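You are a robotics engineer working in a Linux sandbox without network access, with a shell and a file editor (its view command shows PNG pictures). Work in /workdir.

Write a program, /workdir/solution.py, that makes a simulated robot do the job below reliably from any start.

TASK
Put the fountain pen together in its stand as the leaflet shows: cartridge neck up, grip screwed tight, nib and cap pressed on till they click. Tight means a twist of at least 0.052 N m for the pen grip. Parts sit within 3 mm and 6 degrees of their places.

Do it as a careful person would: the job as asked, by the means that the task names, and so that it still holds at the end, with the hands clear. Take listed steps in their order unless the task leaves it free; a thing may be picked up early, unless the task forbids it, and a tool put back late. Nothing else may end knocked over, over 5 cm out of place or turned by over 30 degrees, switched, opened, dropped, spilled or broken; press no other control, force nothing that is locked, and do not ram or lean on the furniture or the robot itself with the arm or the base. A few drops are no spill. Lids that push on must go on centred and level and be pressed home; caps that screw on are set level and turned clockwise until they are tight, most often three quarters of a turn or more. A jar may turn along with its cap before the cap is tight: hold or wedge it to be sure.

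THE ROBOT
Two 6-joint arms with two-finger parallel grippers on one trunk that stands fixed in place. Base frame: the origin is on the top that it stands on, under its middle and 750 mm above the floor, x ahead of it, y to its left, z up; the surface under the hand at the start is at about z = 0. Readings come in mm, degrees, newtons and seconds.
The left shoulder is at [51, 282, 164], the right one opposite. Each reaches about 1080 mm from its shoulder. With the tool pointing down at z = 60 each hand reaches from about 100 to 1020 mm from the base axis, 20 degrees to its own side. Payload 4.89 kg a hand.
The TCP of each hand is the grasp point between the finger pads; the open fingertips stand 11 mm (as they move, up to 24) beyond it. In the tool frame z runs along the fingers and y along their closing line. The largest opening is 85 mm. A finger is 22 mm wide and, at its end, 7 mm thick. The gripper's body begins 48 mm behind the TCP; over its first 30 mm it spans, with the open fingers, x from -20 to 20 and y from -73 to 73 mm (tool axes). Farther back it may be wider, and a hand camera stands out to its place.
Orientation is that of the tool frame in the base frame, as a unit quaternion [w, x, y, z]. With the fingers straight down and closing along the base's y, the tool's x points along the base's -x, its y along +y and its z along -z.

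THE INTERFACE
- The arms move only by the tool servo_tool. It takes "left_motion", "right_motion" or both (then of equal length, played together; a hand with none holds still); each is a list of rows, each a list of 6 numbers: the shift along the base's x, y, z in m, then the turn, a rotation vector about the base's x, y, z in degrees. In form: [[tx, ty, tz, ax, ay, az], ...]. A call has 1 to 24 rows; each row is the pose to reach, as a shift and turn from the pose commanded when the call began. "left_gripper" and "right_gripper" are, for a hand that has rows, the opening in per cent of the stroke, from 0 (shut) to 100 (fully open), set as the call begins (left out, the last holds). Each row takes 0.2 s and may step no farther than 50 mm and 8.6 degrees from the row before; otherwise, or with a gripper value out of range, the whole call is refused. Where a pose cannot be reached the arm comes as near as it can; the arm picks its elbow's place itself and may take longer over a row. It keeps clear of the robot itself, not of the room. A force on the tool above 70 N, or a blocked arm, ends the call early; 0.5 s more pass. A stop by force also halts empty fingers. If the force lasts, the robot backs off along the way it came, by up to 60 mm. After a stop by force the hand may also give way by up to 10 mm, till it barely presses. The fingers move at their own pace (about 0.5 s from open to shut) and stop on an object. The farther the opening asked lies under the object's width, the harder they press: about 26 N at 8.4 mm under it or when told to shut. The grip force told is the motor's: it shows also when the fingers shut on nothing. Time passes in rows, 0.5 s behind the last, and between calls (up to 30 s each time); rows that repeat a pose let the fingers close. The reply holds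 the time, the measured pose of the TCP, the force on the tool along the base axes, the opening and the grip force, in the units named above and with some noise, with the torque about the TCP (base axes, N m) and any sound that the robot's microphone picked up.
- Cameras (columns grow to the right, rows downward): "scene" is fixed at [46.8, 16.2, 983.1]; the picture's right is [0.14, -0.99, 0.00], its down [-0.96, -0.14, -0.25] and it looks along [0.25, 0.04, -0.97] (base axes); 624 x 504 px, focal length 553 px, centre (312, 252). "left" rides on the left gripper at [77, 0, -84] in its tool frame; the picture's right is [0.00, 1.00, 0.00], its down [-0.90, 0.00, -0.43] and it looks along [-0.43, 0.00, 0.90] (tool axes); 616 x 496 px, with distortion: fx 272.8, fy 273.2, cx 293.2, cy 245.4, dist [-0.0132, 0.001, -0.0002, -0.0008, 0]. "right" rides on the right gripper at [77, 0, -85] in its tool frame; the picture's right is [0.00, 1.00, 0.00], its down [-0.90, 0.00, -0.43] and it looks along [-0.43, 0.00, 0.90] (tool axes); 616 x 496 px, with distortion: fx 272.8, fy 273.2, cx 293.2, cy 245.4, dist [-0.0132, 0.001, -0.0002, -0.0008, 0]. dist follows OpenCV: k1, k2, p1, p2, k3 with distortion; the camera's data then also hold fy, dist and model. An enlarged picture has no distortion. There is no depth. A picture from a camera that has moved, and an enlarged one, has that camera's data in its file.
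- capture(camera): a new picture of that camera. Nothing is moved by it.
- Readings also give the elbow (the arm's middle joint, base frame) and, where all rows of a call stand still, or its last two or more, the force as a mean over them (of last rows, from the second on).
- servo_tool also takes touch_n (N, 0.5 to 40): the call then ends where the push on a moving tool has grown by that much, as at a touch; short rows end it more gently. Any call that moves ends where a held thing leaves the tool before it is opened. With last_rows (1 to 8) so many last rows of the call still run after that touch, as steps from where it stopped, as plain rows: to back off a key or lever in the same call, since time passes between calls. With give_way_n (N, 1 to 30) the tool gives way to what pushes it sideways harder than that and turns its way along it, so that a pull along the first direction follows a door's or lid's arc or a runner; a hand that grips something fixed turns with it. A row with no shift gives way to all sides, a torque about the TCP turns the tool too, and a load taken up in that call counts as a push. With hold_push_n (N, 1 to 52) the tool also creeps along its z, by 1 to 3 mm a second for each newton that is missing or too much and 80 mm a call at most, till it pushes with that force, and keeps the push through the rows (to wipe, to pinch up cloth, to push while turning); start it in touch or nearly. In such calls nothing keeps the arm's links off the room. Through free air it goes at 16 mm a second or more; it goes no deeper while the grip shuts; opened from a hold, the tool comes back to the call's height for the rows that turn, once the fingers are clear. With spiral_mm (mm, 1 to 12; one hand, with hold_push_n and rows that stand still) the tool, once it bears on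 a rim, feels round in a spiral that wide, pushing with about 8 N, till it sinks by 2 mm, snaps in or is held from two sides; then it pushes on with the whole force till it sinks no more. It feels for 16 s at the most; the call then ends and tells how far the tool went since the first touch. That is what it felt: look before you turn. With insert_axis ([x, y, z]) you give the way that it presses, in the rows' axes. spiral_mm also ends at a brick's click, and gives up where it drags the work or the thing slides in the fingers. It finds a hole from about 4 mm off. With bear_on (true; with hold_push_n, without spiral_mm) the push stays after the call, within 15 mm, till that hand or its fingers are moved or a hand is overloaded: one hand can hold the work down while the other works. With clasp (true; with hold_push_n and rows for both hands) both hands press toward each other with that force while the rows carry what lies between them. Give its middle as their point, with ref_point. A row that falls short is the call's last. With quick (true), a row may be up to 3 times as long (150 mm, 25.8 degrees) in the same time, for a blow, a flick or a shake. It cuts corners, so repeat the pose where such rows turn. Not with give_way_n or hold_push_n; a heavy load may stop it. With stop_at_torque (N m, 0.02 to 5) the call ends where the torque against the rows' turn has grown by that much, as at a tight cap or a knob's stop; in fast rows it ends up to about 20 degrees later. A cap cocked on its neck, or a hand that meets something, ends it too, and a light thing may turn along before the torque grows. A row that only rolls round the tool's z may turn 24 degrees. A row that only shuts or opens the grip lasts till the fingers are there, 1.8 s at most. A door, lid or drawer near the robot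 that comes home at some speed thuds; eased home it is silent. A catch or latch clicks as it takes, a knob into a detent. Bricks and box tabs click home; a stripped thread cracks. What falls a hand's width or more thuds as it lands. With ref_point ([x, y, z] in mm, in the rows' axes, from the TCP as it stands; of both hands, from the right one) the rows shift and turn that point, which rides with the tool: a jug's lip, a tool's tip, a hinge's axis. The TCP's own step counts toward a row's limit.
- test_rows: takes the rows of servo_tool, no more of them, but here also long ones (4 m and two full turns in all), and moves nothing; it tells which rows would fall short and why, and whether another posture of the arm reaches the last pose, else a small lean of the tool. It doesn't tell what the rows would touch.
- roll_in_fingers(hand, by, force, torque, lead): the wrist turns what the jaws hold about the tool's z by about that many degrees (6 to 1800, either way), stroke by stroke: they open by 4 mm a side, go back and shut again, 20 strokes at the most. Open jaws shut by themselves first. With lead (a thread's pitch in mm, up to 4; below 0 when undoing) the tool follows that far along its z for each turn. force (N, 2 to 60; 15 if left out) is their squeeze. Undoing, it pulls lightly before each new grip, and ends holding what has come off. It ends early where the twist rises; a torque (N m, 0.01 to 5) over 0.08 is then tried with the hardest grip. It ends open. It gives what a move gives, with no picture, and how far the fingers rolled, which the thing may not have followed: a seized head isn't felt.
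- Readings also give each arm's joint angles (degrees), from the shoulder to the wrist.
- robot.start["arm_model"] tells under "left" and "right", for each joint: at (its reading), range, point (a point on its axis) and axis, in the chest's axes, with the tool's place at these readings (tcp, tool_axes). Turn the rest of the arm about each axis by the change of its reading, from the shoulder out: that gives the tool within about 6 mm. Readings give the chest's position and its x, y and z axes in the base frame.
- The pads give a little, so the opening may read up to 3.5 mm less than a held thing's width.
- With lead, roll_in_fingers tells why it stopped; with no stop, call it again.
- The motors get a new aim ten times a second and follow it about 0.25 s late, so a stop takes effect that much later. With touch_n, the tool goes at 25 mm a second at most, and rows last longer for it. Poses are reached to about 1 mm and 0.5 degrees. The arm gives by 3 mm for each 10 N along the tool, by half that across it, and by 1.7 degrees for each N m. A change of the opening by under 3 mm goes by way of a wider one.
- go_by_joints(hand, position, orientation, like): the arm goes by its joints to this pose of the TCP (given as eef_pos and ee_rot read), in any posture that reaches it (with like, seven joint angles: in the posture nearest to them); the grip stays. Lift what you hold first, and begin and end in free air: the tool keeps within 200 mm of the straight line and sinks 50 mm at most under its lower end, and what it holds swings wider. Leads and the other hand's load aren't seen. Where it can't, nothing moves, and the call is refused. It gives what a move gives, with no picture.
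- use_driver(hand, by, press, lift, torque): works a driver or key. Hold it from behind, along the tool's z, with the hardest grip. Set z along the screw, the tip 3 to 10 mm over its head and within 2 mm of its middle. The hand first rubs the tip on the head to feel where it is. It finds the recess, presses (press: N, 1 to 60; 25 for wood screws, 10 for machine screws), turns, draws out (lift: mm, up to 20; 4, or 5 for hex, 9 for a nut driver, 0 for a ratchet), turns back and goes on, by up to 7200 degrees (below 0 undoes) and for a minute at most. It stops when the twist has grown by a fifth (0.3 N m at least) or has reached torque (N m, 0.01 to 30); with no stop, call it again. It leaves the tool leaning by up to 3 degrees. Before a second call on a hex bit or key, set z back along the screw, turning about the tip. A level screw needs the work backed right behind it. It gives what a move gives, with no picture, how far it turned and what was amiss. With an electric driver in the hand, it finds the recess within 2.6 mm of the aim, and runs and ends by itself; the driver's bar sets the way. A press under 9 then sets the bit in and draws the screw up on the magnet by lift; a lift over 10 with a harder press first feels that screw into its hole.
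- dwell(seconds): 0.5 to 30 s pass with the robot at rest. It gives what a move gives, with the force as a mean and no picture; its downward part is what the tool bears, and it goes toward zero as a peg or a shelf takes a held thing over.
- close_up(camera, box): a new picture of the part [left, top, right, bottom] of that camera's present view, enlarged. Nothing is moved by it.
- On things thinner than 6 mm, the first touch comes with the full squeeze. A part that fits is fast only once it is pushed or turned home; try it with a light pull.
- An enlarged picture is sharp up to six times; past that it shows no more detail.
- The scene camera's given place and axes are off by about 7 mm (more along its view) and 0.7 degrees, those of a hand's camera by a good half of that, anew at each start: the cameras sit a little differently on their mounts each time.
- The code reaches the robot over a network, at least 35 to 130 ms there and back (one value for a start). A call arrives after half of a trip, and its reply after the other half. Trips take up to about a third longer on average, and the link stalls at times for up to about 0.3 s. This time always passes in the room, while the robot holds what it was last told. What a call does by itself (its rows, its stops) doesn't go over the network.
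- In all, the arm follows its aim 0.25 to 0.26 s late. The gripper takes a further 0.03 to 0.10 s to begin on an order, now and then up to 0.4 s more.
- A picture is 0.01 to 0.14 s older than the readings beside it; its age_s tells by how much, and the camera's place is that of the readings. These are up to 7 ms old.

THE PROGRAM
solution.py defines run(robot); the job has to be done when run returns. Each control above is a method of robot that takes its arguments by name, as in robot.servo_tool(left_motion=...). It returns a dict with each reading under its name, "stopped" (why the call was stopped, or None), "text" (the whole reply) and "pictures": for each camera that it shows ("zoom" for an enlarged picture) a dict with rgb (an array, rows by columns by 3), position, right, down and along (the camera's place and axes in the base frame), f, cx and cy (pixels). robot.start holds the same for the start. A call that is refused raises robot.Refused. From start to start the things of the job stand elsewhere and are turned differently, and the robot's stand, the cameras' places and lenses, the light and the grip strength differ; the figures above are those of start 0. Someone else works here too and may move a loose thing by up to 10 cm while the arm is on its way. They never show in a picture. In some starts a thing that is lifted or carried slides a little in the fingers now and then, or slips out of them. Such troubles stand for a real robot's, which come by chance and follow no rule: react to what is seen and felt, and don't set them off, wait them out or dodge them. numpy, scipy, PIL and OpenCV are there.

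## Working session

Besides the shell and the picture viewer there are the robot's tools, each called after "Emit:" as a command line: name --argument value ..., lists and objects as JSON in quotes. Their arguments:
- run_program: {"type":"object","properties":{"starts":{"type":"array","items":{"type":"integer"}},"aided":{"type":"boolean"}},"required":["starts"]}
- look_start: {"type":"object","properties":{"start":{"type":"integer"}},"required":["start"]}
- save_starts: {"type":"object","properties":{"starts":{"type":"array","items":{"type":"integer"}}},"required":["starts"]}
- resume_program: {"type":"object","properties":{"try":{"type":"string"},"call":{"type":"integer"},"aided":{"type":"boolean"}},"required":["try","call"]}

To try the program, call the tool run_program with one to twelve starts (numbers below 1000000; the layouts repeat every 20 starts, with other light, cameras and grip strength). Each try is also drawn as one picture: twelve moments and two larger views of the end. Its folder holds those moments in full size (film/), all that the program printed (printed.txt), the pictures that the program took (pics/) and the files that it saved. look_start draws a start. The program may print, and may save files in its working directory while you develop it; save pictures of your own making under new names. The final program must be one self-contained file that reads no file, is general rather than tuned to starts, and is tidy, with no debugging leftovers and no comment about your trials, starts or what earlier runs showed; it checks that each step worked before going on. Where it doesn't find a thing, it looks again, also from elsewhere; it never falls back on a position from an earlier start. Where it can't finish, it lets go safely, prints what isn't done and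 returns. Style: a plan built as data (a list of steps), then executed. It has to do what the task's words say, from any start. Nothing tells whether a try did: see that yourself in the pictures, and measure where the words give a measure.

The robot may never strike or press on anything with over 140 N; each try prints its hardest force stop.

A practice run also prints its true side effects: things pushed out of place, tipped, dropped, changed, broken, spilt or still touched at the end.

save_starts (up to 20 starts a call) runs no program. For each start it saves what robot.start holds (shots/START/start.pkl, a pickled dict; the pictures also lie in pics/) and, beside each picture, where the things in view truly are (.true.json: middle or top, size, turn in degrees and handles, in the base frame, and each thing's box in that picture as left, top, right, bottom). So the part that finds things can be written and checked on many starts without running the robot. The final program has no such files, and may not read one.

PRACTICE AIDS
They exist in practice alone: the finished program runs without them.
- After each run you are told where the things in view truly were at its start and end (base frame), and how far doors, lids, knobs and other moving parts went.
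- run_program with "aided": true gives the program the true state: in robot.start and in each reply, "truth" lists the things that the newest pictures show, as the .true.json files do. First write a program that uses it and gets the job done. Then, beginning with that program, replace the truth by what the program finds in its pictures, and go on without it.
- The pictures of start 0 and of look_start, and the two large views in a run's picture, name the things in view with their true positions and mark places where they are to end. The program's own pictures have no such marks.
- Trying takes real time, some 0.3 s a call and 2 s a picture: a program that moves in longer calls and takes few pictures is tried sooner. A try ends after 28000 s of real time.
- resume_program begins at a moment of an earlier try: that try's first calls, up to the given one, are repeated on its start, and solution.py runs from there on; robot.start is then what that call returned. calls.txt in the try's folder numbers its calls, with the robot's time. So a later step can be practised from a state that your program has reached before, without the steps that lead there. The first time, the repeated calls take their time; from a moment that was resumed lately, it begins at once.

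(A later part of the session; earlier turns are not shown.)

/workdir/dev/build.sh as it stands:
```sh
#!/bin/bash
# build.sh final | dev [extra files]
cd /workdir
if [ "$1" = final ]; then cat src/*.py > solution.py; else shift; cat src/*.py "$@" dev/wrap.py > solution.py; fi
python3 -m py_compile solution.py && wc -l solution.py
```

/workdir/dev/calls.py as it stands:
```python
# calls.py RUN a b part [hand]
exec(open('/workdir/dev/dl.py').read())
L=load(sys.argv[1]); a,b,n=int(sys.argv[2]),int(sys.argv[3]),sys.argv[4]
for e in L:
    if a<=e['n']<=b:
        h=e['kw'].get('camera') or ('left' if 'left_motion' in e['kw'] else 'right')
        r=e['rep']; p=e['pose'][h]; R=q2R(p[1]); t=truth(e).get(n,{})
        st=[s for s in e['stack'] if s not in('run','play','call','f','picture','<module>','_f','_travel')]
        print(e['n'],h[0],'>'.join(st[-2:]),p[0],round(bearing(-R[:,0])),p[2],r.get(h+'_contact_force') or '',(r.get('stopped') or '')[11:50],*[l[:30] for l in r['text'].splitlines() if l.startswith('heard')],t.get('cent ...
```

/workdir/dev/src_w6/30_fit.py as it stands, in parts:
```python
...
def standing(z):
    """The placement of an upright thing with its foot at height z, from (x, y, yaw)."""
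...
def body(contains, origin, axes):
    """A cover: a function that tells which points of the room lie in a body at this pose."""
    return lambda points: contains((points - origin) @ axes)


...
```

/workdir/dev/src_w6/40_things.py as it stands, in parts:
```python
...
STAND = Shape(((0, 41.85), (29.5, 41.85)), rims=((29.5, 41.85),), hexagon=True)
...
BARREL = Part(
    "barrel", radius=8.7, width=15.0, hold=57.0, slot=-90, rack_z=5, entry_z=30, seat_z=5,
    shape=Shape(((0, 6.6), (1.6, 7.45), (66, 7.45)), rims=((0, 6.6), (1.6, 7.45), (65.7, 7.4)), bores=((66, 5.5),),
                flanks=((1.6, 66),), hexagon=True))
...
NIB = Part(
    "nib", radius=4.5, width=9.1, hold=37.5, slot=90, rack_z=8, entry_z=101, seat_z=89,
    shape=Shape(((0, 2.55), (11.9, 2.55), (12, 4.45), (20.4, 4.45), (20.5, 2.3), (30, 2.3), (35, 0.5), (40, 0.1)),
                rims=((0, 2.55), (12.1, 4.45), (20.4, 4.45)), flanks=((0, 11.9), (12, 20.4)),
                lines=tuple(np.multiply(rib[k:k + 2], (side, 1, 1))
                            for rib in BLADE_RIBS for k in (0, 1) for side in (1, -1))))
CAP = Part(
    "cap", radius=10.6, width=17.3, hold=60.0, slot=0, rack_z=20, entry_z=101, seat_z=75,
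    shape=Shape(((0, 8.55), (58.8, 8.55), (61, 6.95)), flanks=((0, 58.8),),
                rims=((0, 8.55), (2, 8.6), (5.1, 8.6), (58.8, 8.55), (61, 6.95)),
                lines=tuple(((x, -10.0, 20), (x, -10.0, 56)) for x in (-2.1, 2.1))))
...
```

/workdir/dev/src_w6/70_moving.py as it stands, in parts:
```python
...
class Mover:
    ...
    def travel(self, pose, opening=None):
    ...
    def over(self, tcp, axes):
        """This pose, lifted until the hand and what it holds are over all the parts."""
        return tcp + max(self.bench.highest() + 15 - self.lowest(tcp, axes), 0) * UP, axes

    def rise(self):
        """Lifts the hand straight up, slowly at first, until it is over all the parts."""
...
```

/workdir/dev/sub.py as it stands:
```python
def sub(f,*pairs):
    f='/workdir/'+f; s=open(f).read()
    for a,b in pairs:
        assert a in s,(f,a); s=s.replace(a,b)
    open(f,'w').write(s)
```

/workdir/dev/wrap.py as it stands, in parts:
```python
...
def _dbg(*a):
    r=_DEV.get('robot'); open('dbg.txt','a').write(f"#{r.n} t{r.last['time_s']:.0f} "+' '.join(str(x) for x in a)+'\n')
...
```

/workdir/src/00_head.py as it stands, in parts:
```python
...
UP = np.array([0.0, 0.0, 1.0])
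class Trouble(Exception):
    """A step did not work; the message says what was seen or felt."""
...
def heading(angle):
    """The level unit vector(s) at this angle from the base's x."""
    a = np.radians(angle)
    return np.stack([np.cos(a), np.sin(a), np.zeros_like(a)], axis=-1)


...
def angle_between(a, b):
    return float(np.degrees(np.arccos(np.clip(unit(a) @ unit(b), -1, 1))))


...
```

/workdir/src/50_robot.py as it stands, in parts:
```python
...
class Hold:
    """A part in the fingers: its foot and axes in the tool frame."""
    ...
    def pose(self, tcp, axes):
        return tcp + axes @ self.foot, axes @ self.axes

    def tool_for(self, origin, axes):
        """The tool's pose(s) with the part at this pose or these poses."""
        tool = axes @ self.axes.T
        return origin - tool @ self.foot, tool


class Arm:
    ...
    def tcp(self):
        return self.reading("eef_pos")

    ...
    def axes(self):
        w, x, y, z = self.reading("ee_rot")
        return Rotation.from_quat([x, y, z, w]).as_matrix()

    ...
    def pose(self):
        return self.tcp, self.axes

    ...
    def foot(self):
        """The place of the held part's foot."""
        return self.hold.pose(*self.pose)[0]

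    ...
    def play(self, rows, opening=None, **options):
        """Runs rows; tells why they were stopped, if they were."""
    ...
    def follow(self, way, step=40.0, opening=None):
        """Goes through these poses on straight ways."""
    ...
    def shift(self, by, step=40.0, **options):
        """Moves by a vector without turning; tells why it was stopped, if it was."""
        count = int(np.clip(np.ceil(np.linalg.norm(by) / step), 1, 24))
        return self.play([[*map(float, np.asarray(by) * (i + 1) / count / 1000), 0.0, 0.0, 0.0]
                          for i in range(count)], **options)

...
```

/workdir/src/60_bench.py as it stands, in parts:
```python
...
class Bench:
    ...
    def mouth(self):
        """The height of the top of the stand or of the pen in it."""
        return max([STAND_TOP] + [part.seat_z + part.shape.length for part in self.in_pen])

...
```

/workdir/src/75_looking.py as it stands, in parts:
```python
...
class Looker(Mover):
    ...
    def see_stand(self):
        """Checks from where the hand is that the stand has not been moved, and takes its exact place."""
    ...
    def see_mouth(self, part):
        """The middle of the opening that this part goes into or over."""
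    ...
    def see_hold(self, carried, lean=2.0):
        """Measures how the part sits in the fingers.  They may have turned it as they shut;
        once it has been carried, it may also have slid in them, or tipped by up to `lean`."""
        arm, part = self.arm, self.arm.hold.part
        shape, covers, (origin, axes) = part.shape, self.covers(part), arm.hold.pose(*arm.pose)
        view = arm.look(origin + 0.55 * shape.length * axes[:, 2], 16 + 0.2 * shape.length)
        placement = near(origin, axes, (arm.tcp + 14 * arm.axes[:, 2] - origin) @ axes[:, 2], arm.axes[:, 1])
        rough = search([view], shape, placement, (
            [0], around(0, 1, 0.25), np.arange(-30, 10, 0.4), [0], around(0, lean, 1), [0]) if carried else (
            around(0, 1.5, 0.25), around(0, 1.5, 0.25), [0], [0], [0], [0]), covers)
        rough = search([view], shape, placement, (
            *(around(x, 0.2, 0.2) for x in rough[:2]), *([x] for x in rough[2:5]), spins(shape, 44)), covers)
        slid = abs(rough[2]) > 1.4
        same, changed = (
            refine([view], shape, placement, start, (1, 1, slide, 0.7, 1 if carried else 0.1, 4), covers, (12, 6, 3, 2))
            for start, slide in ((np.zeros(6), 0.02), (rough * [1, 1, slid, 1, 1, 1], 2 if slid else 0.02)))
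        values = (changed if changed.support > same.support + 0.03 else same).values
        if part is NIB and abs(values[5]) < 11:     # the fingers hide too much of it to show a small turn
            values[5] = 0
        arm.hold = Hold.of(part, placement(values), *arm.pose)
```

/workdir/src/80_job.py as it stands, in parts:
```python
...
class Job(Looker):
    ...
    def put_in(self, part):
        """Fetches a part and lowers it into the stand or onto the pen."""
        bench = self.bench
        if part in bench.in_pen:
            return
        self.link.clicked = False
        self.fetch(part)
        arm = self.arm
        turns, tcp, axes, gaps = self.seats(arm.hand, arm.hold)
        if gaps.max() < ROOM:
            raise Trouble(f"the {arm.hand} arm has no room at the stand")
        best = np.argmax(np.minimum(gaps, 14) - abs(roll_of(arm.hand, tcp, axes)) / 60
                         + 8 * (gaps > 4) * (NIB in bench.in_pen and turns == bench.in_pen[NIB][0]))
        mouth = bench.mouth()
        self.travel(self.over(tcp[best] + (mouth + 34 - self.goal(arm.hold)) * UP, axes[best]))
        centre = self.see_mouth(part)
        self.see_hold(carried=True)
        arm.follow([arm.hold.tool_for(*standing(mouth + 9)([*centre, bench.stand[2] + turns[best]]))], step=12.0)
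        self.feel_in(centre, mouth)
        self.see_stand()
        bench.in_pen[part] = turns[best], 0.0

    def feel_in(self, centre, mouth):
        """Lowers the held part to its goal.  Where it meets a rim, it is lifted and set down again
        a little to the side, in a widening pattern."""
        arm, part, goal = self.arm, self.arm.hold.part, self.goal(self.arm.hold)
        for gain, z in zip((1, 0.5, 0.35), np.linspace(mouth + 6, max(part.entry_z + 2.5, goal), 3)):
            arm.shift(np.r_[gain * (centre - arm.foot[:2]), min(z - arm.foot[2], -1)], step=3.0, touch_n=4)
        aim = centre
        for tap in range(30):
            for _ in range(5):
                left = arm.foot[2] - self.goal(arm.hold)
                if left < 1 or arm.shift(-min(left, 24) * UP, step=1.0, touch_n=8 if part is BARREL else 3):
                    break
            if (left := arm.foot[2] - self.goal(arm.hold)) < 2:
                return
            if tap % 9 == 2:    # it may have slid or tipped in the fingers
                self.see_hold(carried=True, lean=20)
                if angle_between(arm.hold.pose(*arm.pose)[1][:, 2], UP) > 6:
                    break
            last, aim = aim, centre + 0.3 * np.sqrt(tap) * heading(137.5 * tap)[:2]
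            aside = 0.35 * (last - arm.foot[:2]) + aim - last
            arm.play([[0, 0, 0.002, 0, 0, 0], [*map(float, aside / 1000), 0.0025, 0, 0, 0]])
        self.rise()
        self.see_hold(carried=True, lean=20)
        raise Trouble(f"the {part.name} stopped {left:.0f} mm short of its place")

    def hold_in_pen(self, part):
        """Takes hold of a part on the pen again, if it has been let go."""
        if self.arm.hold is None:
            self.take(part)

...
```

```bash
cd /workdir; grep -n "see_hold\|SLID\|TROUBLE" runs/034_start79/dbg.txt | head -20; cat dev/show.py; cat src/30_fit.py
```

```text
5:#37 t72 see_hold barrel False None [0.3, 0.3, 57.1] [-0.0, -0.0, -1.0]
6:#42 t78 see_hold barrel True None [0.1, -0.3, 57.1] [0.0, 0.0, -1.0]
7:#43 t82 SLID barrel
8:#53 t97 see_hold barrel True None [-8.5, -0.4, 49.3] [0.21, 0.01, -0.98]
9:#56 t102 see_hold barrel True None [-0.6, 0.1, 58.5] [-0.01, 0.0, -1.0]
10:#56 t102 TROUBLE Trying to stand the barrel in the stand: the barrel stopped 7 mm short of its place.
13:#75 t133 see_hold barrel False None [0.4, 0.5, 57.0] [0.0, -0.01, -1.0]
14:#80 t139 see_hold barrel True None [0.5, 0.0, 57.0] [0.0, -0.0, -1.0]
15:#81 t142 SLID barrel
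16:#90 t157 see_hold barrel True None [-7.3, 0.5, 49.3] [0.2, -0.0, -0.98]
17:#93 t162 see_hold barrel True None [-0.4, 0.2, 58.2] [-0.01, -0.0, -1.0]
18:#93 t162 TROUBLE Trying to stand the barrel in the stand: the barrel stopped 6 mm short of its place.
21:#111 t191 see_hold barrel False None [-0.7, 0.0, 57.1] [0.01, 0.01, -1.0]
22:#116 t198 see_hold barrel True None [-0.5, -0.4, 57.1] [0.01, 0.0, -1.0]
23:#117 t201 SLID barrel
24:#127 t217 see_hold barrel True None [-8.0, 0.5, 49.3] [0.21, 0.0, -0.98]
25:#130 t222 see_hold barrel True None [-0.7, 0.1, 58.2] [-0.0, 0.0, -1.0]
26:#130 t222 TROUBLE Trying to stand the barrel in the stand: the barrel stopped 7 mm short of its place.
29:#147 t252 see_hold barrel False None [-0.9, 0.3, 56.8] [0.01, 0.0, -1.0]
30:#152 t258 see_hold barrel True None [-1.0, 0.4, 56.8] [0.02, 0.0, -1.0]
# show.py RUN n1 n2 ... | RUN a-b  [k=scale] [c=cols] [raw]
exec(open('/workdir/dev/dl.py').read())
L=load(sys.argv[1]); k=0.6; c=4; ns=[]; raw=False; crop=None
for a in sys.argv[2:]:
    if a.startswith('k='): k=float(a[2:])
    elif a.startswith('c='): c=int(a[2:])
    elif a=='raw': raw=True
    elif a=='crop': crop=1
    elif '-' in a: x,y=map(int,a.split('-')); ns+=range(x,y+1)
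    else: ns.append(int(a))
ims=[];lab=[]
for e in L:
    if e['n'] in ns and 'pic' in e:
        im=(255*(rgb(e)/255.)**.7).astype(np.uint8); t=f"{e['n']} {e['stack'][-5] if len(e['stack'])>5 else ''}"
        for f in e.get('fits',[])[-2:]:
            t+=f" {f['name'][:4]} {f['support']:.2f}"
            if not raw:
                for p in f['px']: cv2.circle(im,(int(p[0]*16),int(p[1]*16)),int(12/min(k,1)),(255,0,0),-1,cv2.LINE_AA,4)
        ims.append(im[:,130:-130] if crop else im); lab.append(t)
sheet(ims,min(c,len(ims)),k,gamma=1,labels=lab)

# ---------------------------------------------------------------- fitting known shapes to edges

@dataclass(frozen=True, eq=False)
class Shape:
    """A round or hexagonal body on its own z axis, foot at z = 0."""
    profile: tuple          # (height, radius) from foot to top; for a hexagon, half the width over flats
    rims: tuple = ()        # (height, radius) of edges that run round it
    bores: tuple = ()       # (height, radius) of round openings
    flanks: tuple = ()      # height ranges whose outline stands out
    lines: tuple = ()       # straight edges, as pairs of points
    hexagon: bool = False

    @property
    def length(self):
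        return self.profile[-1][0]

    def radius_at(self, height):
        return np.interp(height, *zip(*self.profile))

    def contains(self, points, skin=0.25):
        if self.hexagon:
            radius = np.abs(points @ heading(np.array([0.0, 60.0, 120.0])).T).max(-1)
        else:
            radius = np.hypot(points[..., 0], points[..., 1])
        z = points[..., 2]
        return (z > skin) & (z < self.length - skin) & (radius < self.radius_at(z) - skin)

    def contour(self, eye):
        """Points and directions of the edges seen from `eye`, all in the shape's own frame."""
        points, directions, lines = [], [], list(self.lines)
        corners = heading(30.0 + 60 * np.arange(7)) / np.cos(np.pi / 6)
        for height, radius in self.bores + (() if self.hexagon else self.rims):
            angles = np.linspace(0, 360, int(14 + 4 * radius), endpoint=False)
            points.append(radius * heading(angles) + height * UP)
            directions.append(heading(angles + 90))
        if self.hexagon:
            lines += [(r * a + h * UP, r * b + h * UP) for h, r in self.rims for a, b in zip(corners, corners[1:])]
        for low, high in self.flanks:
            r0, r1 = self.radius_at(low), self.radius_at(high)
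            if self.hexagon:
                sides = corners[:6]
            else:
                cosine = (r0 + (r1 - r0) / (high - low) * (eye[2] - low)) / max(np.hypot(*eye[:2]), 1e-6)
                spread = np.degrees(np.arccos(cosine)) if abs(cosine) < 0.9 else None
                sides = [] if spread is None else heading(bearing(eye) + np.array([spread, -spread]))
            lines += [(r0 * side + low * UP, r1 * side + high * UP) for side in sides]
        for start, end in np.array(lines, float):
            count = int(np.clip(np.linalg.norm(end - start) / 1.5, 6, 20))
            points.append(start + np.linspace(0.1, 0.9, count)[:, None] * (end - start))
            directions.append(np.tile(unit(end - start), (count, 1)))
        points, directions = np.vstack(points), np.vstack(directions)
        seen = ~hidden_by(self.contains, points, eye)
        return points[seen], directions[seen]


def hidden_by(contains, points, eye):
    """Whether the way from each point to the eye leads through a body."""
    steps = np.r_[0:10:0.5, 10:90:1.5, 90:330:3]
    return contains(points[:, None] + steps[:, None] * unit(eye - points)[:, None]).any(1)


@dataclass
class Fit:
    values: np.ndarray
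    support: float          # the share of the contour that lies on edges in the pictures
    origin: np.ndarray
    axes: np.ndarray


EDGE = 0.012                # the least step in log colour per pixel that counts as an edge
SURE = 0.55                 # the support from which a fit counts as the thing itself
BATCH = 1000                # how many poses are tried at once


def edge_field(view, blur):
    """The picture's colour gradients as a structure tensor (xx, xy, yy)."""
    if blur not in view.fields:
        rgb = view.rgb.astype(np.float32)
        level = np.log(cv2.GaussianBlur(rgb, (0, 0), blur) + 0.2 * float(np.median(rgb)) + 2)
        channels = level @ np.array([[0.33, 1.1, -0.9], [0.34, 0, 1.8], [0.33, -1.1, -0.9]], np.float32)
        gy, gx = (g * (0.5 + blur) / 1.7 for g in np.gradient(channels, axis=(0, 1)))
        view.fields[blur] = np.dstack([(gx * gx).sum(2), (gx * gy).sum(2), (gy * gy).sum(2)])
    return view.fields[blur]


def sample(image, pixels):
    """An image's values at pixel places (an array with two leading dimensions); 0 outside it."""
    pixels = pixels.astype(np.float32)
    return np.concatenate([cv2.remap(image, part[..., 0], part[..., 1], cv2.INTER_LINEAR)
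                           for part in np.array_split(pixels, 1 + len(pixels) // 30000)])


def edge_strength(view, blur, pixels, normals):
    """How much more the colour changes across the contour than along it."""
    xx, xy, yy = np.moveaxis(sample(edge_field(view, blur), pixels), -1, 0)
    nx, ny = normals[..., 0], normals[..., 1]
    across = xx * nx * nx + 2 * xy * nx * ny + yy * ny * ny
    return np.sqrt(np.maximum(across - 2 * (xx + yy - across), 0))


def visible_contour(view, shape, origin, axes, covers):
    """The contour's points in the shape's frame, with their pixels and normals in the picture."""
    local, directions = shape.contour((view.eye - origin) @ axes)
    points = origin + local @ axes.T
    pixels = view.project(points)
    along = view.project(points + 0.2 * directions @ axes.T) - pixels
    keep = view.shows(pixels, 6) & (np.linalg.norm(along, axis=1) > 0.02 * view.pixels_per_mm(origin))
    for cover in [*view.covers, *covers]:
        keep &= ~hidden_by(cover, points, view.eye)
    return local[keep], pixels[keep], unit(along[keep]) @ np.array([[0.0, 1], [-1, 0]])


def search(views, shape, placement, ranges, covers=(), blur=2.2):
    """Tries all values in these ranges, the last of which turns the shape so much that its contour
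    changes.  Gives those at which the contour lies best on edges."""
    best, top = np.array([np.median(values) for values in ranges]), 0.0
    for spin in ranges[-1]:
        candidates = grid(*ranges[:-1], [spin])
        scores = np.zeros(len(candidates))
        for view in views:
            local, _, normals = visible_contour(view, shape, *placement(np.median(candidates, axis=0)), covers)
            for first in range(0, len(candidates) if len(local) >= 12 else 0, BATCH):
                origins, axes = placement(candidates[first:first + BATCH])
                pixels = view.project(origins[:, None] + local @ axes.transpose(0, 2, 1))
                strength = edge_strength(view, blur, pixels, normals)
                scores[first:first + BATCH] += (strength / (strength + 2 * EDGE)).mean(1)
        if scores.max() > top:
            best, top = candidates[np.argmax(scores)], scores.max()
    return best


def refine(views, shape, placement, start, spread, covers=(), reaches=(6, 3, 2), calibrate=False):
    """Moves the shape until its contour lies on the nearest edges.  `placement` turns values into an
    origin and axes; `spread` is how far each value may be expected to move.  With `calibrate` the
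    views' camera mount is fitted as well."""
    mount, count = views[0].mount, len(start)
    prior, spread = np.array(start, float), np.array(spread, float)
    if calibrate:
        prior, spread = np.r_[prior, mount.error], np.r_[spread, 4, 4, 4, 0.5, 0.5, 0.5]
    values, support = prior, 0.0
    for reach in reaches:
        found, total = [], 0
        for view in views:
            local, pixels, normals = visible_contour(view, shape, *placement(values[:count]), covers)
            if len(local) < 8:
                continue
            offsets = np.arange(-reach - 1, reach + 1.1, 0.25)
            strength = edge_strength(view, 1.2, pixels[:, None] + offsets[:, None] * normals[:, None], normals[:, None])
            best = np.argmax(strength * np.exp(-0.5 * (offsets / reach) ** 2) * peaks(strength), axis=1)
            good = (best > 0) & (strength[np.arange(len(best)), best] > EDGE)
            found.append((view, local[good], (pixels + offsets[best, None] * normals)[good], normals[good]))
            total += len(local)

        def misses(trial):
            origin, axes = placement(trial[:count])
            return np.concatenate([np.zeros(0)] + [
                np.sum((v.project(origin + p @ axes.T, trial[count:] if calibrate else None) - at) * n, 1)
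                for v, p, at, n in found])

        if len(misses(values)) < 10:
            return Fit(values[:count], 0.0, *placement(values[:count]))
        for _ in range(3):
            weights = 1 / np.sqrt(1 + (misses(values) / (0.35 * reach)) ** 2)
            values = least_squares(lambda trial: np.r_[weights * misses(trial), 2 * (trial - prior) / spread],
                                   values, x_scale=spread, method="lm", max_nfev=40).x
        if calibrate:
            mount.error = values[count:]
        tolerance = max(1.6, 0.2 * views[0].pixels_per_mm(placement(values[:count])[0]))
        support = float(np.sum(abs(misses(values)) < tolerance)) / total
    return Fit(values[:count], support, *placement(values[:count]))


def peaks(profiles):
    """Marks the local maxima along each row."""
    marks = np.zeros(profiles.shape, bool)
    marks[:, 1:-1] = (profiles[:, 1:-1] >= profiles[:, :-2]) & (profiles[:, 1:-1] > profiles[:, 2:])
    return marks


def grid(*ranges):
    return np.stack(np.meshgrid(*ranges, indexing="ij"), axis=-1).reshape(-1, len(ranges))


def around(middle, reach, step):
    return middle + step * np.arange(-round(reach / step), round(reach / step) + 1)


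def standing(z):
    """The placement of an upright thing with its foot at height z, from (x, y, yaw)."""
    def placement(values):
        x, y, yaw = np.moveaxis(np.asarray(values, float), -1, 0)
        up = np.broadcast_to(UP, heading(yaw).shape)
        return np.stack([x, y, z + 0 * x], axis=-1), np.stack([heading(yaw), heading(yaw + 90), up], axis=-1)
    return placement


def lying(middle, length, slope):
    """The placement of a thing that lies with its middle near this point, from a shift along and
    across it and its yaw.  Its x is turned up."""
    def placement(values):
        along, across, yaw = np.moveaxis(np.asarray(values, float), -1, 0)
        ahead, aside = heading(yaw), heading(yaw - 90)
        axis = np.cos(np.radians(slope)) * ahead + np.sin(np.radians(slope)) * UP
        origin = middle + along[..., None] * ahead + across[..., None] * aside - length / 2 * axis
        return origin, np.stack([np.cross(aside, axis), aside, axis], axis=-1)
    return placement


def is_upright(axes):
    return axes[2, 2] > 0.9


def near(origin, axes, pivot, across):
    """The placement of a thing near this pose, from a shift and a lean about the point `pivot` up
    its axis, and a turn about that axis.  Their y runs along `across`, their z along the axis."""
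    x = unit(np.cross(across, axes[:, 2]))
    frame = np.column_stack([x, np.cross(axes[:, 2], x), axes[:, 2]])

    def placement(values):
        turned = turn(values[..., 3:5] @ frame[:, :2].T) @ axes @ turn(values[..., 5:] * UP)
        return origin + values[..., :3] @ frame.T + pivot * (axes[:, 2] - turned[..., 2]), turned
    return placement


def body(contains, origin, axes):
    """A cover: a function that tells which points of the room lie in a body at this pose."""
    return lambda points: contains((points - origin) @ axes)


def below(z):
    return lambda points: points[..., 2] < z
```

```bash
cd /workdir; python3 dev/show.py 034_start79 42 53 56 k=0.8 c=3
```

```text
(no output)
```

View /workdir/pics/a.png

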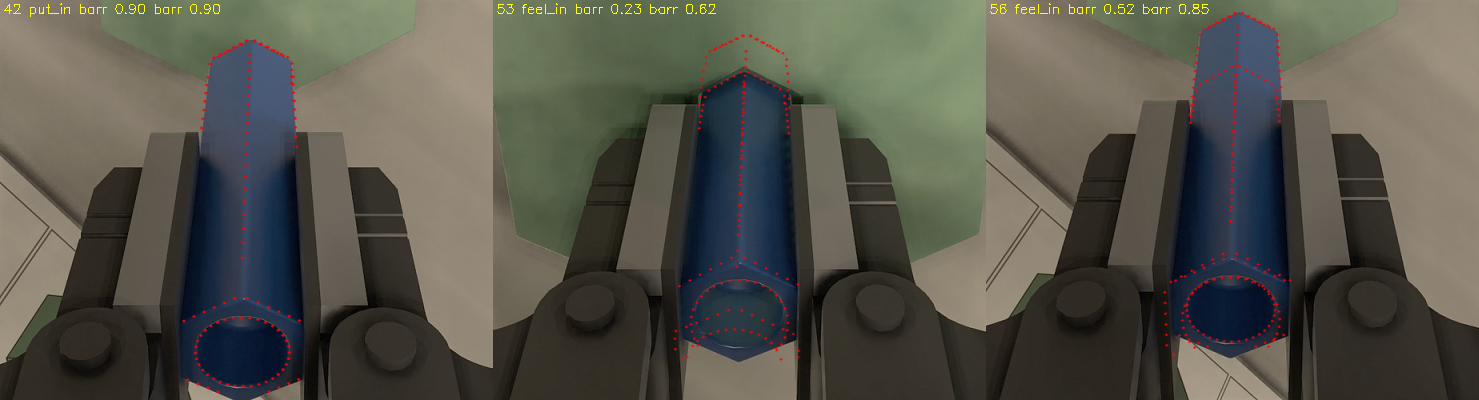

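```bash
cd /workdir; python3 - <<'E'
import re
s=open('src/80_job.py').read()
a=s.index('        mouth = bench.mouth()\n        self.travel(self.over(tcp[best] + (mouth + 34')
b=s.index('    def hold_in_pen(self, part):')
s=s[:a]+'''        mouth = bench.mouth()
        above = tcp[best] + (mouth + 34 - self.goal(arm.hold)) * UP, axes[best]
        for taps, lean in ((5, 2), (30, 20)):   # one that does not go in may have slid or tipped in the fingers
            self.travel(self.over(*above))
            centre = self.see_mouth(part)
            self.see_hold(carried=True, lean=lean)
            if angle_between(arm.hold.axes[:, 2], -UP) > 7:
                raise Trouble(f"the {part.name} has tipped in the fingers")
            arm.follow([arm.hold.tool_for(*standing(mouth + 9)([*centre, bench.stand[2] + turns[best]]))], step=12.0)
            if self.feel_in(centre, mouth, taps):
                self.see_stand()
                bench.in_pen[part] = turns[best], 0.0
                return
            self.rise()
        self.see_hold(carried=True, lean=20)
        raise Trouble(f"the {part.name} stops short of its place")

    def feel_in(self, centre, mouth, taps):
        """Lowers the held part to its goal, and tells whether it got there.  Where it meets a rim,
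        it is lifted and set down again a little to the side, in a widening pattern."""
        arm, part, goal = self.arm, self.arm.hold.part, self.goal(self.arm.hold)
        for gain, z in zip((1, 0.5, 0.35), np.linspace(mouth + 6, max(part.entry_z + 2.5, goal), 3)):
            arm.shift(np.r_[gain * (centre - arm.foot[:2]), min(z - arm.foot[2], -1)], step=3.0, touch_n=4)
        aim = centre
        for tap in range(taps):
            for _ in range(5):
                left = arm.foot[2] - goal
                if left < 1 or arm.shift(-min(left, 24) * UP, step=1.0, touch_n=8 if part is BARREL else 3):
                    break
            if arm.foot[2] - goal < 2 or self.link.clicked and part in (NIB, CAP):
                return True
            last, aim = aim, centre + 0.3 * np.sqrt(tap) * heading(137.5 * tap)[:2]
            aside = 0.35 * (last - arm.foot[:2]) + aim - last
            arm.play([[0, 0, 0.002, 0, 0, 0], [*map(float, aside / 1000), 0.0025, 0, 0, 0]])
        return False

'''+s[b:]
open('src/80_job.py','w').write(s)
E
cat > dev/x9.py <<'E'
# makes the hold wrong before insertion, as if the part had slid
_fi=Job.feel_in; _slid=set()
def _feel(s,centre,mouth,taps):
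    h=s.arm.hold
    if h.part not in _slid:
        _slid.add(h.part); s.arm.hold=Hold(h.part,h.foot+7*h.axes[:,2],h.axes); _dbg('SLID',h.part.name)
    return _fi(s,centre,mouth,taps)
Job.feel_in=_feel
E
dev/build.sh dev dev/x9.py
```

```text
1940 solution.py
```

Emit:
run_program --starts '[77,79,80,81]' --aided true

```text
start 77: the program ran to its end; ended at 2262 s after 670 calls; force stops 3, the hardest at 90 N; side effects: none; picture: runs/035_start77/film.png
truly, at the start (base frame, mm): pen stand middle [160.0, 80.0, 15.0], turned 113.0 degrees; pen barrel middle [106.0, -48.0, 38.0], turned -85.0 degrees; pen grip middle [112.0, 170.0, 19.0], turned -60.0 degrees; pen cap middle [113.0, -137.0, 51.0], turned -85.0 degrees; fountain pen leaflet middle [400.0, 207.0, 133.0], turned -86.0 degrees
truly, at the end (base frame, mm): pen stand middle [158.0, 79.0, 15.0], turned 112.0 degrees; pen barrel middle [187.0, 2.0, 19.0], turned -59.0 degrees; pen grip middle [164.0, 40.0, 38.0], turned 10.0 degrees; pen nib middle [123.0, -227.0, 28.0], turned -85.0 degrees; pen cap middle [113.0, -138.0, 51.0], turned -85.0 degrees
Trying to set the grip on the barrel: the barrel is not to be seen in the stand.
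Trying to set the grip on the barrel: the right arm cannot get to [230. -24.  55.].
Trying to set the grip on the barrel: the right arm cannot get to [230.   1.  55.].
Trying to set the grip on the barrel: the right arm cannot get to [230. -25.  55.].
Trying to set the grip on the barrel: the grip is not where it was.
Trying to set the grip on the barrel: the grip has slipped out of the fingers.
Trying to set the grip on the barrel: the grip is not to be seen.
Trying to set the grip on the barrel: the grip is not to be seen.
Trying to set the grip on the barrel: the grip is not to be seen.
Not done: set the grip on the barrel; screw the grip tight; let go of the grip and check it; set the nib into the grip; press the nib on till it clicks; let go of the nib and check it; set the cap over the nib; press the cap on till it clicks; let go of the cap and check it; take the hands clear.

start 79: the program ran to its end; ended at 754 s after 377 calls; force stops 3, the hardest at 93 N; side effects: none; picture: runs/035_start79/film.png
truly, at the start (base frame, mm): pen stand middle [143.0, 46.0, 15.0], turned 13.0 degrees; pen barrel middle [137.0, -98.0, 38.0], turned -87.0 degrees; ink cartridge middle [144.0, -232.0, 41.0], turned -87.0 degrees; pen grip middle [135.0, -42.0, 19.0], turned -76.0 degrees; pen cap middle [141.0, -188.0, 51.0], turned -87.0 degrees; fountain pen leaflet middle [376.0, 149.0, 133.0], turned -100.0 degrees; pen parts rack middle [142.0, -188.0, 17.0], turned -87.0 degrees
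truly, at the end (base frame, mm): pen stand middle [141.0, 46.0, 15.0], turned 11.0 degrees; pen barrel middle [211.0, 184.0, 8.0], turned -64.0 degrees; pen grip middle [254.0, 204.0, 8.0], turned -64.0 degrees; pen cap middle [141.0, -187.0, 51.0], turned -87.0 degrees; fountain pen leaflet middle [376.0, 149.0, 133.0], turned -100.0 degrees
Trying to set the grip on the barrel: the barrel is not to be seen in the stand.
Trying to set the grip on the barrel: the right arm cannot get to [ 230. -125.   56.].
Trying to set the grip on the barrel: the right arm cannot get to [ 255. -125.   56.].
Trying to set the grip on the barrel: the right arm cannot get to [ 230. -125.   56.].
Trying to set the grip on the barrel: the grip is not where it was.
Trying to set the grip on the barrel: the grip has slipped out of the fingers.
Trying to set the grip on the barrel: the grip has slipped out of the fingers.
Trying to set the grip on the barrel: the fingers shut to 17.2 mm, which is not the grip's width.
Trying to set the grip on the barrel: the fingers shut to 17.2 mm, which is not the grip's width.
Not done: set the grip on the barrel; screw the grip tight; let go of the grip and check it; set the nib into the grip; press the nib on till it clicks; let go of the nib and check it; set the cap over the nib; press the cap on till it clicks; let go of the cap and check it; take the hands clear.

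start 80: the program ran to its end; ended at 589 s after 318 calls; force stops 3, the hardest at 89 N; side effects: none; picture: runs/035_start80/film.png
truly, at the start (base frame, mm): pen stand middle [245.0, 182.0, 15.0], turned -38.0 degrees; pen barrel middle [264.0, 8.0, 38.0], turned -92.0 degrees; ink cartridge middle [260.0, -127.0, 41.0], turned -92.0 degrees; pen grip middle [337.0, 194.0, 19.0], turned -5.0 degrees; pen nib middle [258.0, -172.0, 28.0], turned -92.0 degrees; pen cap middle [260.0, -82.0, 51.0], turned -92.0 degrees; fountain pen leaflet middle [500.0, 205.0, 133.0], turned -81.0 degrees
truly, at the end (base frame, mm): pen stand middle [245.0, 183.0, 15.0], turned -38.0 degrees; ink cartridge middle [149.0, 9.0, 4.0], turned -37.0 degrees; pen grip middle [155.0, -50.0, 19.0], turned -33.0 degrees; pen nib middle [258.0, -172.0, 28.0], turned -92.0 degrees; pen cap middle [260.0, -82.0, 51.0], turned -92.0 degrees
Trying to set the grip on the barrel: the barrel is not to be seen in the stand.
Trying to set the grip on the barrel: the right arm cannot get to [155.  -0.  55.].
Trying to set the grip on the barrel: the right arm cannot get to [155. -25.  55.].
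Trying to set the grip on the barrel: the right arm cannot get to [155.  25.  55.].
Trying to set the grip on the barrel: the grip has slipped out of the fingers.
Trying to set the grip on the barrel: the barrel is not to be seen in the stand.
Trying to set the grip on the barrel: the barrel is not to be seen in the stand.
Trying to set the grip on the barrel: the barrel is not to be seen in the stand.
Trying to set the grip on the barrel: the barrel is not to be seen in the stand.
Not done: set the grip on the barrel; screw the grip tight; let go of the grip and check it; set the nib into the grip; press the nib on till it clicks; let go of the nib and check it; set the cap over the nib; press the cap on till it clicks; let go of the cap and check it; take the hands clear.

start 81: the program ran to its end; ended at 906 s after 371 calls; force stops 4, the hardest at 86 N; side effects: none; picture: runs/035_start81/film.png
truly, at the start (base frame, mm): pen stand middle [126.0, 138.0, 15.0], turned 87.0 degrees; pen barrel middle [123.0, 8.0, 38.0], turned -88.0 degrees; pen grip middle [223.0, 24.0, 19.0], turned -51.0 degrees; pen cap middle [126.0, -82.0, 51.0], turned -88.0 degrees; fountain pen leaflet middle [387.0, 226.0, 133.0], turned -99.0 degrees; pen parts rack middle [126.0, -82.0, 17.0], turned -88.0 degrees
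truly, at the end (base frame, mm): pen stand middle [126.0, 138.0, 15.0], turned 87.0 degrees; pen barrel middle [268.0, -79.0, 8.0], turned -159.0 degrees; pen grip middle [256.0, -52.0, 34.0], turned 63.0 degrees; pen cap middle [126.0, -82.0, 51.0], turned -88.0 degrees; fountain pen leaflet middle [387.0, 226.0, 133.0], turned -99.0 degrees
Trying to set the grip on the barrel: the barrel is not to be seen in the stand.
Trying to set the grip on the barrel: the right arm cannot get to [230. -50.  55.].
Trying to set the grip on the barrel: the right arm cannot get to [255. -50.  55.].
Trying to set the grip on the barrel: the right arm cannot get to [230. -50.  55.].
Trying to set the grip on the barrel: the right arm cannot get to [230. -50.  55.].
Trying to set the grip on the barrel: the grip is not where it was.
Trying to set the grip on the barrel: the grip is not between the fingers.
Trying to set the grip on the barrel: the grip is not where it was.
Trying to set the grip on the barrel: the grip is not to be seen.
Not done: set the grip on the barrel; screw the grip tight; let go of the grip and check it; set the nib into the grip; press the nib on till it clicks; let go of the nib and check it; set the cap over the nib; press the cap on till it clicks; let go of the cap and check it; take the hands clear.
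```

```bash
cd /workdir; grep -n "see_hold\|SLID\|TROUBLE" runs/035_start80/dbg.txt | head -30; n=$(grep "SLID grip" runs/035_start80/dbg.txt | sed 's/#\([0-9]*\) .*/\1/'); python3 dev/calls.py 035_start80 $((n-3)) $((n+24)) barrel;  python3 dev/calls.py 035_start80 $((n-3)) $((n+24)) grip | awk '{print $1,$(NF-4),$(NF-3),$(NF-2),$(NF-1),$NF}'
```

```text
5:#36 t66 see_hold barrel False None [-0.4, 0.2, 57.0] [0.0, 0.0, -1.0]
6:#41 t73 see_hold barrel True None [-0.2, -0.2, 57.0] [0.01, 0.01, -1.0]
7:#42 t76 SLID barrel
8:#61 t103 see_hold barrel True None [-0.8, 0.4, 55.4] [0.0, 0.0, -1.0]
12:#83 t132 see_hold cartridge False None [-0.6, 0.1, 76.1] [-0.0, 0.0, -1.0]
14:#89 t140 see_hold cartridge True None [-0.6, 0.0, 76.1] [0.01, 0.0, -1.0]
15:#90 t144 SLID cartridge
19:#109 t174 see_hold grip False None [0.3, 0.4, 42.3] [-0.0, -0.0, -1.0]
21:#115 t180 see_hold grip True None [0.0, 0.6, 42.3] [0.0, -0.0, -1.0]
22:#116 t183 SLID grip
24:#133 t204 TROUBLE Trying to set the grip on the barrel: the barrel is not to be seen in the stand.
25:#142 t225 TROUBLE Trying to set the grip on the barrel: the right arm cannot get to [155.  -0.  55.].
26:#145 t231 TROUBLE Trying to set the grip on the barrel: the right arm cannot get to [155. -25.  55.].
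27:#148 t236 TROUBLE Trying to set the grip on the barrel: the right arm cannot get to [155.  25.  55.].
28:#153 t248 TROUBLE Trying to set the grip on the barrel: the grip has slipped out of the fingers.
46:#222 t404 see_hold grip False None [-0.2, -0.0, 42.2] [0.0, 0.01, -1.0]
48:#227 t411 TROUBLE Trying to set the grip on the barrel: the barrel is not to be seen in the stand.
51:#251 t458 see_hold grip False None [-0.3, 0.6, 41.9] [0.01, -0.01, -1.0]
53:#256 t464 TROUBLE Trying to set the grip on the barrel: the barrel is not to be seen in the stand.
56:#278 t511 see_hold grip False None [0.2, 0.2, 42.6] [-0.0, 0.0, -1.0]
58:#283 t518 TROUBLE Trying to set the grip on the barrel: the barrel is not to be seen in the stand.
61:#305 t562 see_hold grip False None [-0.4, 0.5, 42.1] [-0.0, -0.01, -1.0]
63:#310 t568 TROUBLE Trying to set the grip on the barrel: the barrel is not to be seen in the stand.
113 r see_stand>look [245.6, 182.7, 157.7] 58 12.1   [245.0, 183.0, 38.0] 0 -99.0
114 r see>look [245.6, 182.7, 157.7] 58 12.1   [245.0, 183.0, 38.0] 0 -99.0
115 r see_hold>look [245.6, 182.7, 157.7] 58 12.1   [245.0, 183.0, 38.0] 0 -99.0
116 r put_in>follow [245.5, 182.4, 132.3] 58 12.1 [0.9, -0.3, -0.2]  [245.0, 183.0, 38.0] 0 -99.0
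117 r feel_in>shift [246.5, 182.1, 122.0] 58 12.1 [0.8, -0.7, 0.3]  [245.0, 183.0, 38.0] 0 -99.0
118 r feel_in>shift [245.3, 182.4, 121.0] 58 12.1 [0.0, 0.0, -0.7]  [245.0, 183.0, 38.0] 0 -99.0
119 r feel_in>shift [245.4, 182.2, 118.5] 58 12.1 [0.2, 0.2, 0.3]  [245.0, 183.0, 38.0] 0 -99.0
120 r feel_in>shift [245.3, 182.7, 109.4] 58 12.1 [-0.8, -0.7, 0.8] row 13 (right hand): the force on the t [246.0, 183.0, 38.0] 0 -99.0
121 r _feel>feel_in [245.0, 182.3, 111.8] 58 12.1 [-0.3, 0.4, -0.4]  [246.0, 182.0, 40.0] 0 -98.0
122 r feel_in>shift [245.4, 182.6, 109.3] 58 12.1 [-0.2, 1.0, 0.9] row 5 (right hand): the force on the to [246.0, 183.0, 38.0] 0 -98.0
123 r _feel>feel_in [245.3, 182.6, 111.4] 58 12.1 [0.2, 0.5, -0.3]  [246.0, 183.0, 40.0] 0 -98.0
124 r feel_in>shift [245.2, 182.6, 109.4] 58 12.1 [0.6, -0.6, 0.0] row 5 (right hand): the force on the to [246.0, 183.0, 38.0] 0 -98.0
125 r _feel>feel_in [245.1, 182.6, 111.3] 58 12.1 [-0.1, -0.7, 0.3]  [246.0, 183.0, 40.0] 0 -98.0
126 r feel_in>shift [244.9, 182.4, 109.4] 58 12.1 [-0.7, -0.3, 0.7] row 6 (right hand): the force on the to [245.0, 182.0, 38.0] 0 -98.0
127 r _feel>feel_in [245.0, 182.3, 111.2] 58 12.1 [0.7, 0.0, 0.1]  [245.0, 182.0, 40.0] 0 -98.0
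128 r feel_in>shift [245.4, 182.7, 109.4] 58 12.1 [0.0, 0.9, 0.9] row 5 (right hand): the force on the to [246.0, 183.0, 38.0] 0 -98.0
129 r _feel>feel_in [245.5, 182.6, 111.7] 58 12.1 [-0.4, 0.8, 0.4]  [246.0, 183.0, 40.0] 0 -98.0
130 r rise>follow [245.0, 182.0, 131.5] 58 12.1 [-0.1, -0.6, -0.9]  [245.0, 182.0, 60.0] 0 -98.0
131 r travel>follow [245.2, 183.1, 157.3] 58 12.1 [-1.2, -0.1, -0.7]  [245.0, 183.0, 86.0] 1 -98.0
132 r see_stand>look [245.2, 183.1, 157.3] 58 12.1   [245.0, 183.0, 86.0] 1 -98.0
133 r see>look [245.2, 183.1, 157.3] 58 12.1   [245.0, 183.0, 86.0] 0 -98.0
134 r recover [245.2, 183.1, 157.2] 58 12.1 [0.8, 0.4, -0.1]  [245.0, 183.0, 86.0] 0 -98.0
135 r travel>follow [299.3, 169.9, 420.5] 0 12.1 [-0.5, -0.1, 0.1]  [329.0, 170.0, 356.0] 25 -154.0
136 r overview>look [299.3, 169.9, 420.5] 0 12.1   [329.0, 170.0, 356.0] 25 -154.0
137 r travel>follow [300.7, 139.7, 369.8] 0 12.1 [-0.4, 0.2, -0.7]  [270.0, 140.0, 306.0] 26 -154.0
138 r overview>look [300.7, 139.7, 369.8] 0 12.1   [270.0, 140.0, 306.0] 26 -154.0
139 r travel>follow [299.1, -139.7, 369.0] 0 12.1 [0.1, -0.1, -0.7]  [268.0, -140.0, 305.0] 26 -154.0
140 r overview>look [299.1, -139.7, 369.0] 0 12.1   [268.0, -140.0, 305.0] 26 -154.0
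113 [245.0, 183.0, 134.0] 0 3.0
114 [245.0, 183.0, 134.0] 0 3.0
115 [246.0, 183.0, 134.0] 0 3.0
116 [246.0, 183.0, 109.0] 0 3.0
117 [247.0, 182.0, 98.0] 0 3.0
118 [246.0, 182.0, 97.0] 0 3.0
119 [246.0, 182.0, 95.0] 0 3.0
120 [245.0, 183.0, 86.0] 0 3.0
121 [245.0, 182.0, 88.0] 0 3.0
122 [245.0, 183.0, 86.0] 0 3.0
123 [245.0, 183.0, 88.0] 0 3.0
124 [245.0, 183.0, 86.0] 0 3.0
125 [245.0, 183.0, 88.0] 0 3.0
126 [245.0, 182.0, 86.0] 0 3.0
127 [245.0, 182.0, 88.0] 0 3.0
128 [246.0, 183.0, 86.0] 0 3.0
129 [245.0, 183.0, 88.0] 0 3.0
130 [245.0, 182.0, 108.0] 0 3.0
131 [245.0, 183.0, 134.0] 1 3.0
132 [245.0, 183.0, 134.0] 1 3.0
133 [245.0, 183.0, 134.0] 0 3.0
134 [245.0, 183.0, 134.0] 0 3.0
135 [309.0, 170.0, 399.0] 25 -57.0
136 [309.0, 170.0, 399.0] 25 -57.0
137 [290.0, 140.0, 349.0] 26 -58.0
138 [291.0, 140.0, 349.0] 26 -58.0
139 [289.0, -140.0, 348.0] 26 -57.0
140 [289.0, -140.0, 348.0] 26 -57.0
```

```bash
cd /workdir; cp dev/src_w6/80_job.py /tmp/old80.py; python3 - <<'E'
s=open('src/80_job.py').read()
a=s.index('        mouth = bench.mouth()\n        above = ')
b=s.index('    def hold_in_pen(self, part):')
s=s[:a]+'''        mouth = bench.mouth()
        self.travel(self.over(tcp[best] + (mouth + 34 - self.goal(arm.hold)) * UP, axes[best]))
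        centre = self.see_mouth(part)
        self.see_hold(carried=True)
        arm.follow([arm.hold.tool_for(*standing(mouth + 9)([*centre, bench.stand[2] + turns[best]]))], step=12.0)
        self.feel_in(centre, mouth)
        self.see_stand()
        bench.in_pen[part] = turns[best], 0.0

    def feel_in(self, centre, mouth):
        """Lowers the held part to its goal.  Where it meets a rim, it is lifted and set down again
        a little to the side, in a widening pattern."""
        arm, part = self.arm, self.arm.hold.part

        def left():
            return arm.foot[2] - self.goal(arm.hold)

        for gain, z in zip((1, 0.5, 0.35), np.linspace(mouth + 6, max(part.entry_z + 2.5, self.goal(arm.hold)), 3)):
            arm.shift(np.r_[gain * (centre - arm.foot[:2]), min(z - arm.foot[2], -1)], step=3.0, touch_n=4)
        aim = centre
        for tap in range(30):
            for _ in range(5):
                if left() < 1 or arm.shift(-min(left(), 24) * UP, step=1.0, touch_n=8 if part is BARREL else 3):
                    break
            if left() >= 2 and tap % 9 == 2:    # it may be in already, having slid in the fingers
                self.see_hold(carried=True)
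            if left() < 2 or self.link.clicked and part in (NIB, CAP):
                return
            last, aim = aim, centre + 0.3 * np.sqrt(tap) * heading(137.5 * tap)[:2]
            aside = 0.35 * (last - arm.foot[:2]) + aim - last
            arm.play([[0, 0, 0.002, 0, 0, 0], [*map(float, aside / 1000), 0.0025, 0, 0, 0]])
        self.rise()
        self.see_hold(carried=True, lean=20)
        raise Trouble(f"the {part.name} stops short of its place")

'''+s[b:]
open('src/80_job.py','w').write(s)
exec(open('/workdir/dev/sub.py').read())
sub('src/75_looking.py',('''        shape, covers, (origin, axes) = part.shape, self.covers(part), arm.hold.pose(*arm.pose)
''','''        shape, (origin, axes) = part.shape, arm.hold.pose(*arm.pose)
        covers = self.covers(part) + [body(STAND.contains, *standing(0)(self.bench.stand))]
'''))
E
cat > dev/x9.py <<'E'
# makes the hold wrong before insertion, as if the part had slid
_fi=Job.feel_in; _slid=set()
def _feel(s,centre,mouth):
    h=s.arm.hold
    if h.part not in _slid:
        _slid.add(h.part); s.arm.hold=Hold(h.part,h.foot+7*h.axes[:,2],h.axes); _dbg('SLID',h.part.name)
    return _fi(s,centre,mouth)
Job.feel_in=_feel
E
dev/build.sh dev dev/x9.py
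```

```text
1940 solution.py
```

Emit:
run_program --starts '[77,79,80,81]' --aided true

```text
start 77: the program ran to its end; ended at 488 s after 284 calls; force stops 0; side effects: none; picture: runs/036_start77/film.png
truly, at the start (base frame, mm): pen stand middle [160.0, 80.0, 15.0], turned 113.0 degrees; pen barrel middle [106.0, -48.0, 38.0], turned -85.0 degrees; pen grip middle [112.0, 170.0, 19.0], turned -60.0 degrees; pen cap middle [113.0, -137.0, 51.0], turned -85.0 degrees; fountain pen leaflet middle [400.0, 207.0, 133.0], turned -86.0 degrees
truly, at the end (base frame, mm): pen stand middle [160.0, 80.0, 15.0], turned 112.0 degrees; pen barrel middle [160.0, 79.0, 38.0], turned -128.0 degrees; pen grip middle [160.0, 79.0, 83.0], turned -68.0 degrees; pen cap middle [159.0, 80.0, 106.0], turned -129.0 degrees; fountain pen leaflet middle [400.0, 207.0, 133.0], turned -86.0 degrees
The pen is put together.

start 79: the program ran to its end; ended at 524 s after 308 calls; force stops 0; side effects: none; picture: runs/036_start79/film.png
truly, at the start (base frame, mm): pen stand middle [143.0, 46.0, 15.0], turned 13.0 degrees; pen barrel middle [137.0, -98.0, 38.0], turned -87.0 degrees; ink cartridge middle [144.0, -232.0, 41.0], turned -87.0 degrees; pen grip middle [135.0, -42.0, 19.0], turned -76.0 degrees; pen cap middle [141.0, -188.0, 51.0], turned -87.0 degrees; fountain pen leaflet middle [376.0, 149.0, 133.0], turned -100.0 degrees; pen parts rack middle [142.0, -188.0, 17.0], turned -87.0 degrees
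truly, at the end (base frame, mm): pen stand middle [143.0, 46.0, 15.0], turned 12.0 degrees; pen barrel middle [143.0, 46.0, 38.0], turned -108.0 degrees; pen grip middle [143.0, 46.0, 83.0], turned -126.0 degrees; pen cap middle [142.0, 47.0, 106.0], turned -168.0 degrees; fountain pen leaflet middle [376.0, 149.0, 133.0], turned -100.0 degrees
The pen is put together.

start 80: the program ran to its end; ended at 953 s after 448 calls; force stops 0; side effects: none; picture: runs/036_start80/film.png
truly, at the start (base frame, mm): pen stand middle [245.0, 182.0, 15.0], turned -38.0 degrees; pen barrel middle [264.0, 8.0, 38.0], turned -92.0 degrees; ink cartridge middle [260.0, -127.0, 41.0], turned -92.0 degrees; pen grip middle [337.0, 194.0, 19.0], turned -5.0 degrees; pen nib middle [258.0, -172.0, 28.0], turned -92.0 degrees; pen cap middle [260.0, -82.0, 51.0], turned -92.0 degrees; fountain pen leaflet middle [500.0, 205.0, 133.0], turned -81.0 degrees
truly, at the end (base frame, mm): pen stand middle [244.0, 182.0, 15.0], turned -39.0 degrees; pen barrel middle [245.0, 182.0, 38.0], turned -99.0 degrees; pen grip middle [245.0, 182.0, 83.0], turned 11.0 degrees; pen cap middle [244.0, 182.0, 106.0], turned -99.0 degrees; fountain pen leaflet middle [500.0, 205.0, 133.0], turned -81.0 degrees
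Trying to set the nib into the grip: the nib has slipped out of the fingers.
Trying to set the nib into the grip: the nib has slipped out of the fingers.
Trying to set the nib into the grip: the nib has slipped out of the fingers.
The pen is put together.

start 81: the program ran to its end; ended at 458 s after 276 calls; force stops 0; side effects: none; picture: runs/036_start81/film.png
truly, at the start (base frame, mm): pen stand middle [126.0, 138.0, 15.0], turned 87.0 degrees; pen barrel middle [123.0, 8.0, 38.0], turned -88.0 degrees; pen grip middle [223.0, 24.0, 19.0], turned -51.0 degrees; pen cap middle [126.0, -82.0, 51.0], turned -88.0 degrees; fountain pen leaflet middle [387.0, 226.0, 133.0], turned -99.0 degrees; pen parts rack middle [126.0, -82.0, 17.0], turned -88.0 degrees
truly, at the end (base frame, mm): pen stand middle [127.0, 138.0, 15.0], turned 86.0 degrees; pen barrel middle [126.0, 138.0, 38.0], turned 146.0 degrees; pen grip middle [126.0, 138.0, 83.0], turned 16.0 degrees; pen cap middle [126.0, 138.0, 106.0], turned -34.0 degrees
The pen is put together.
```

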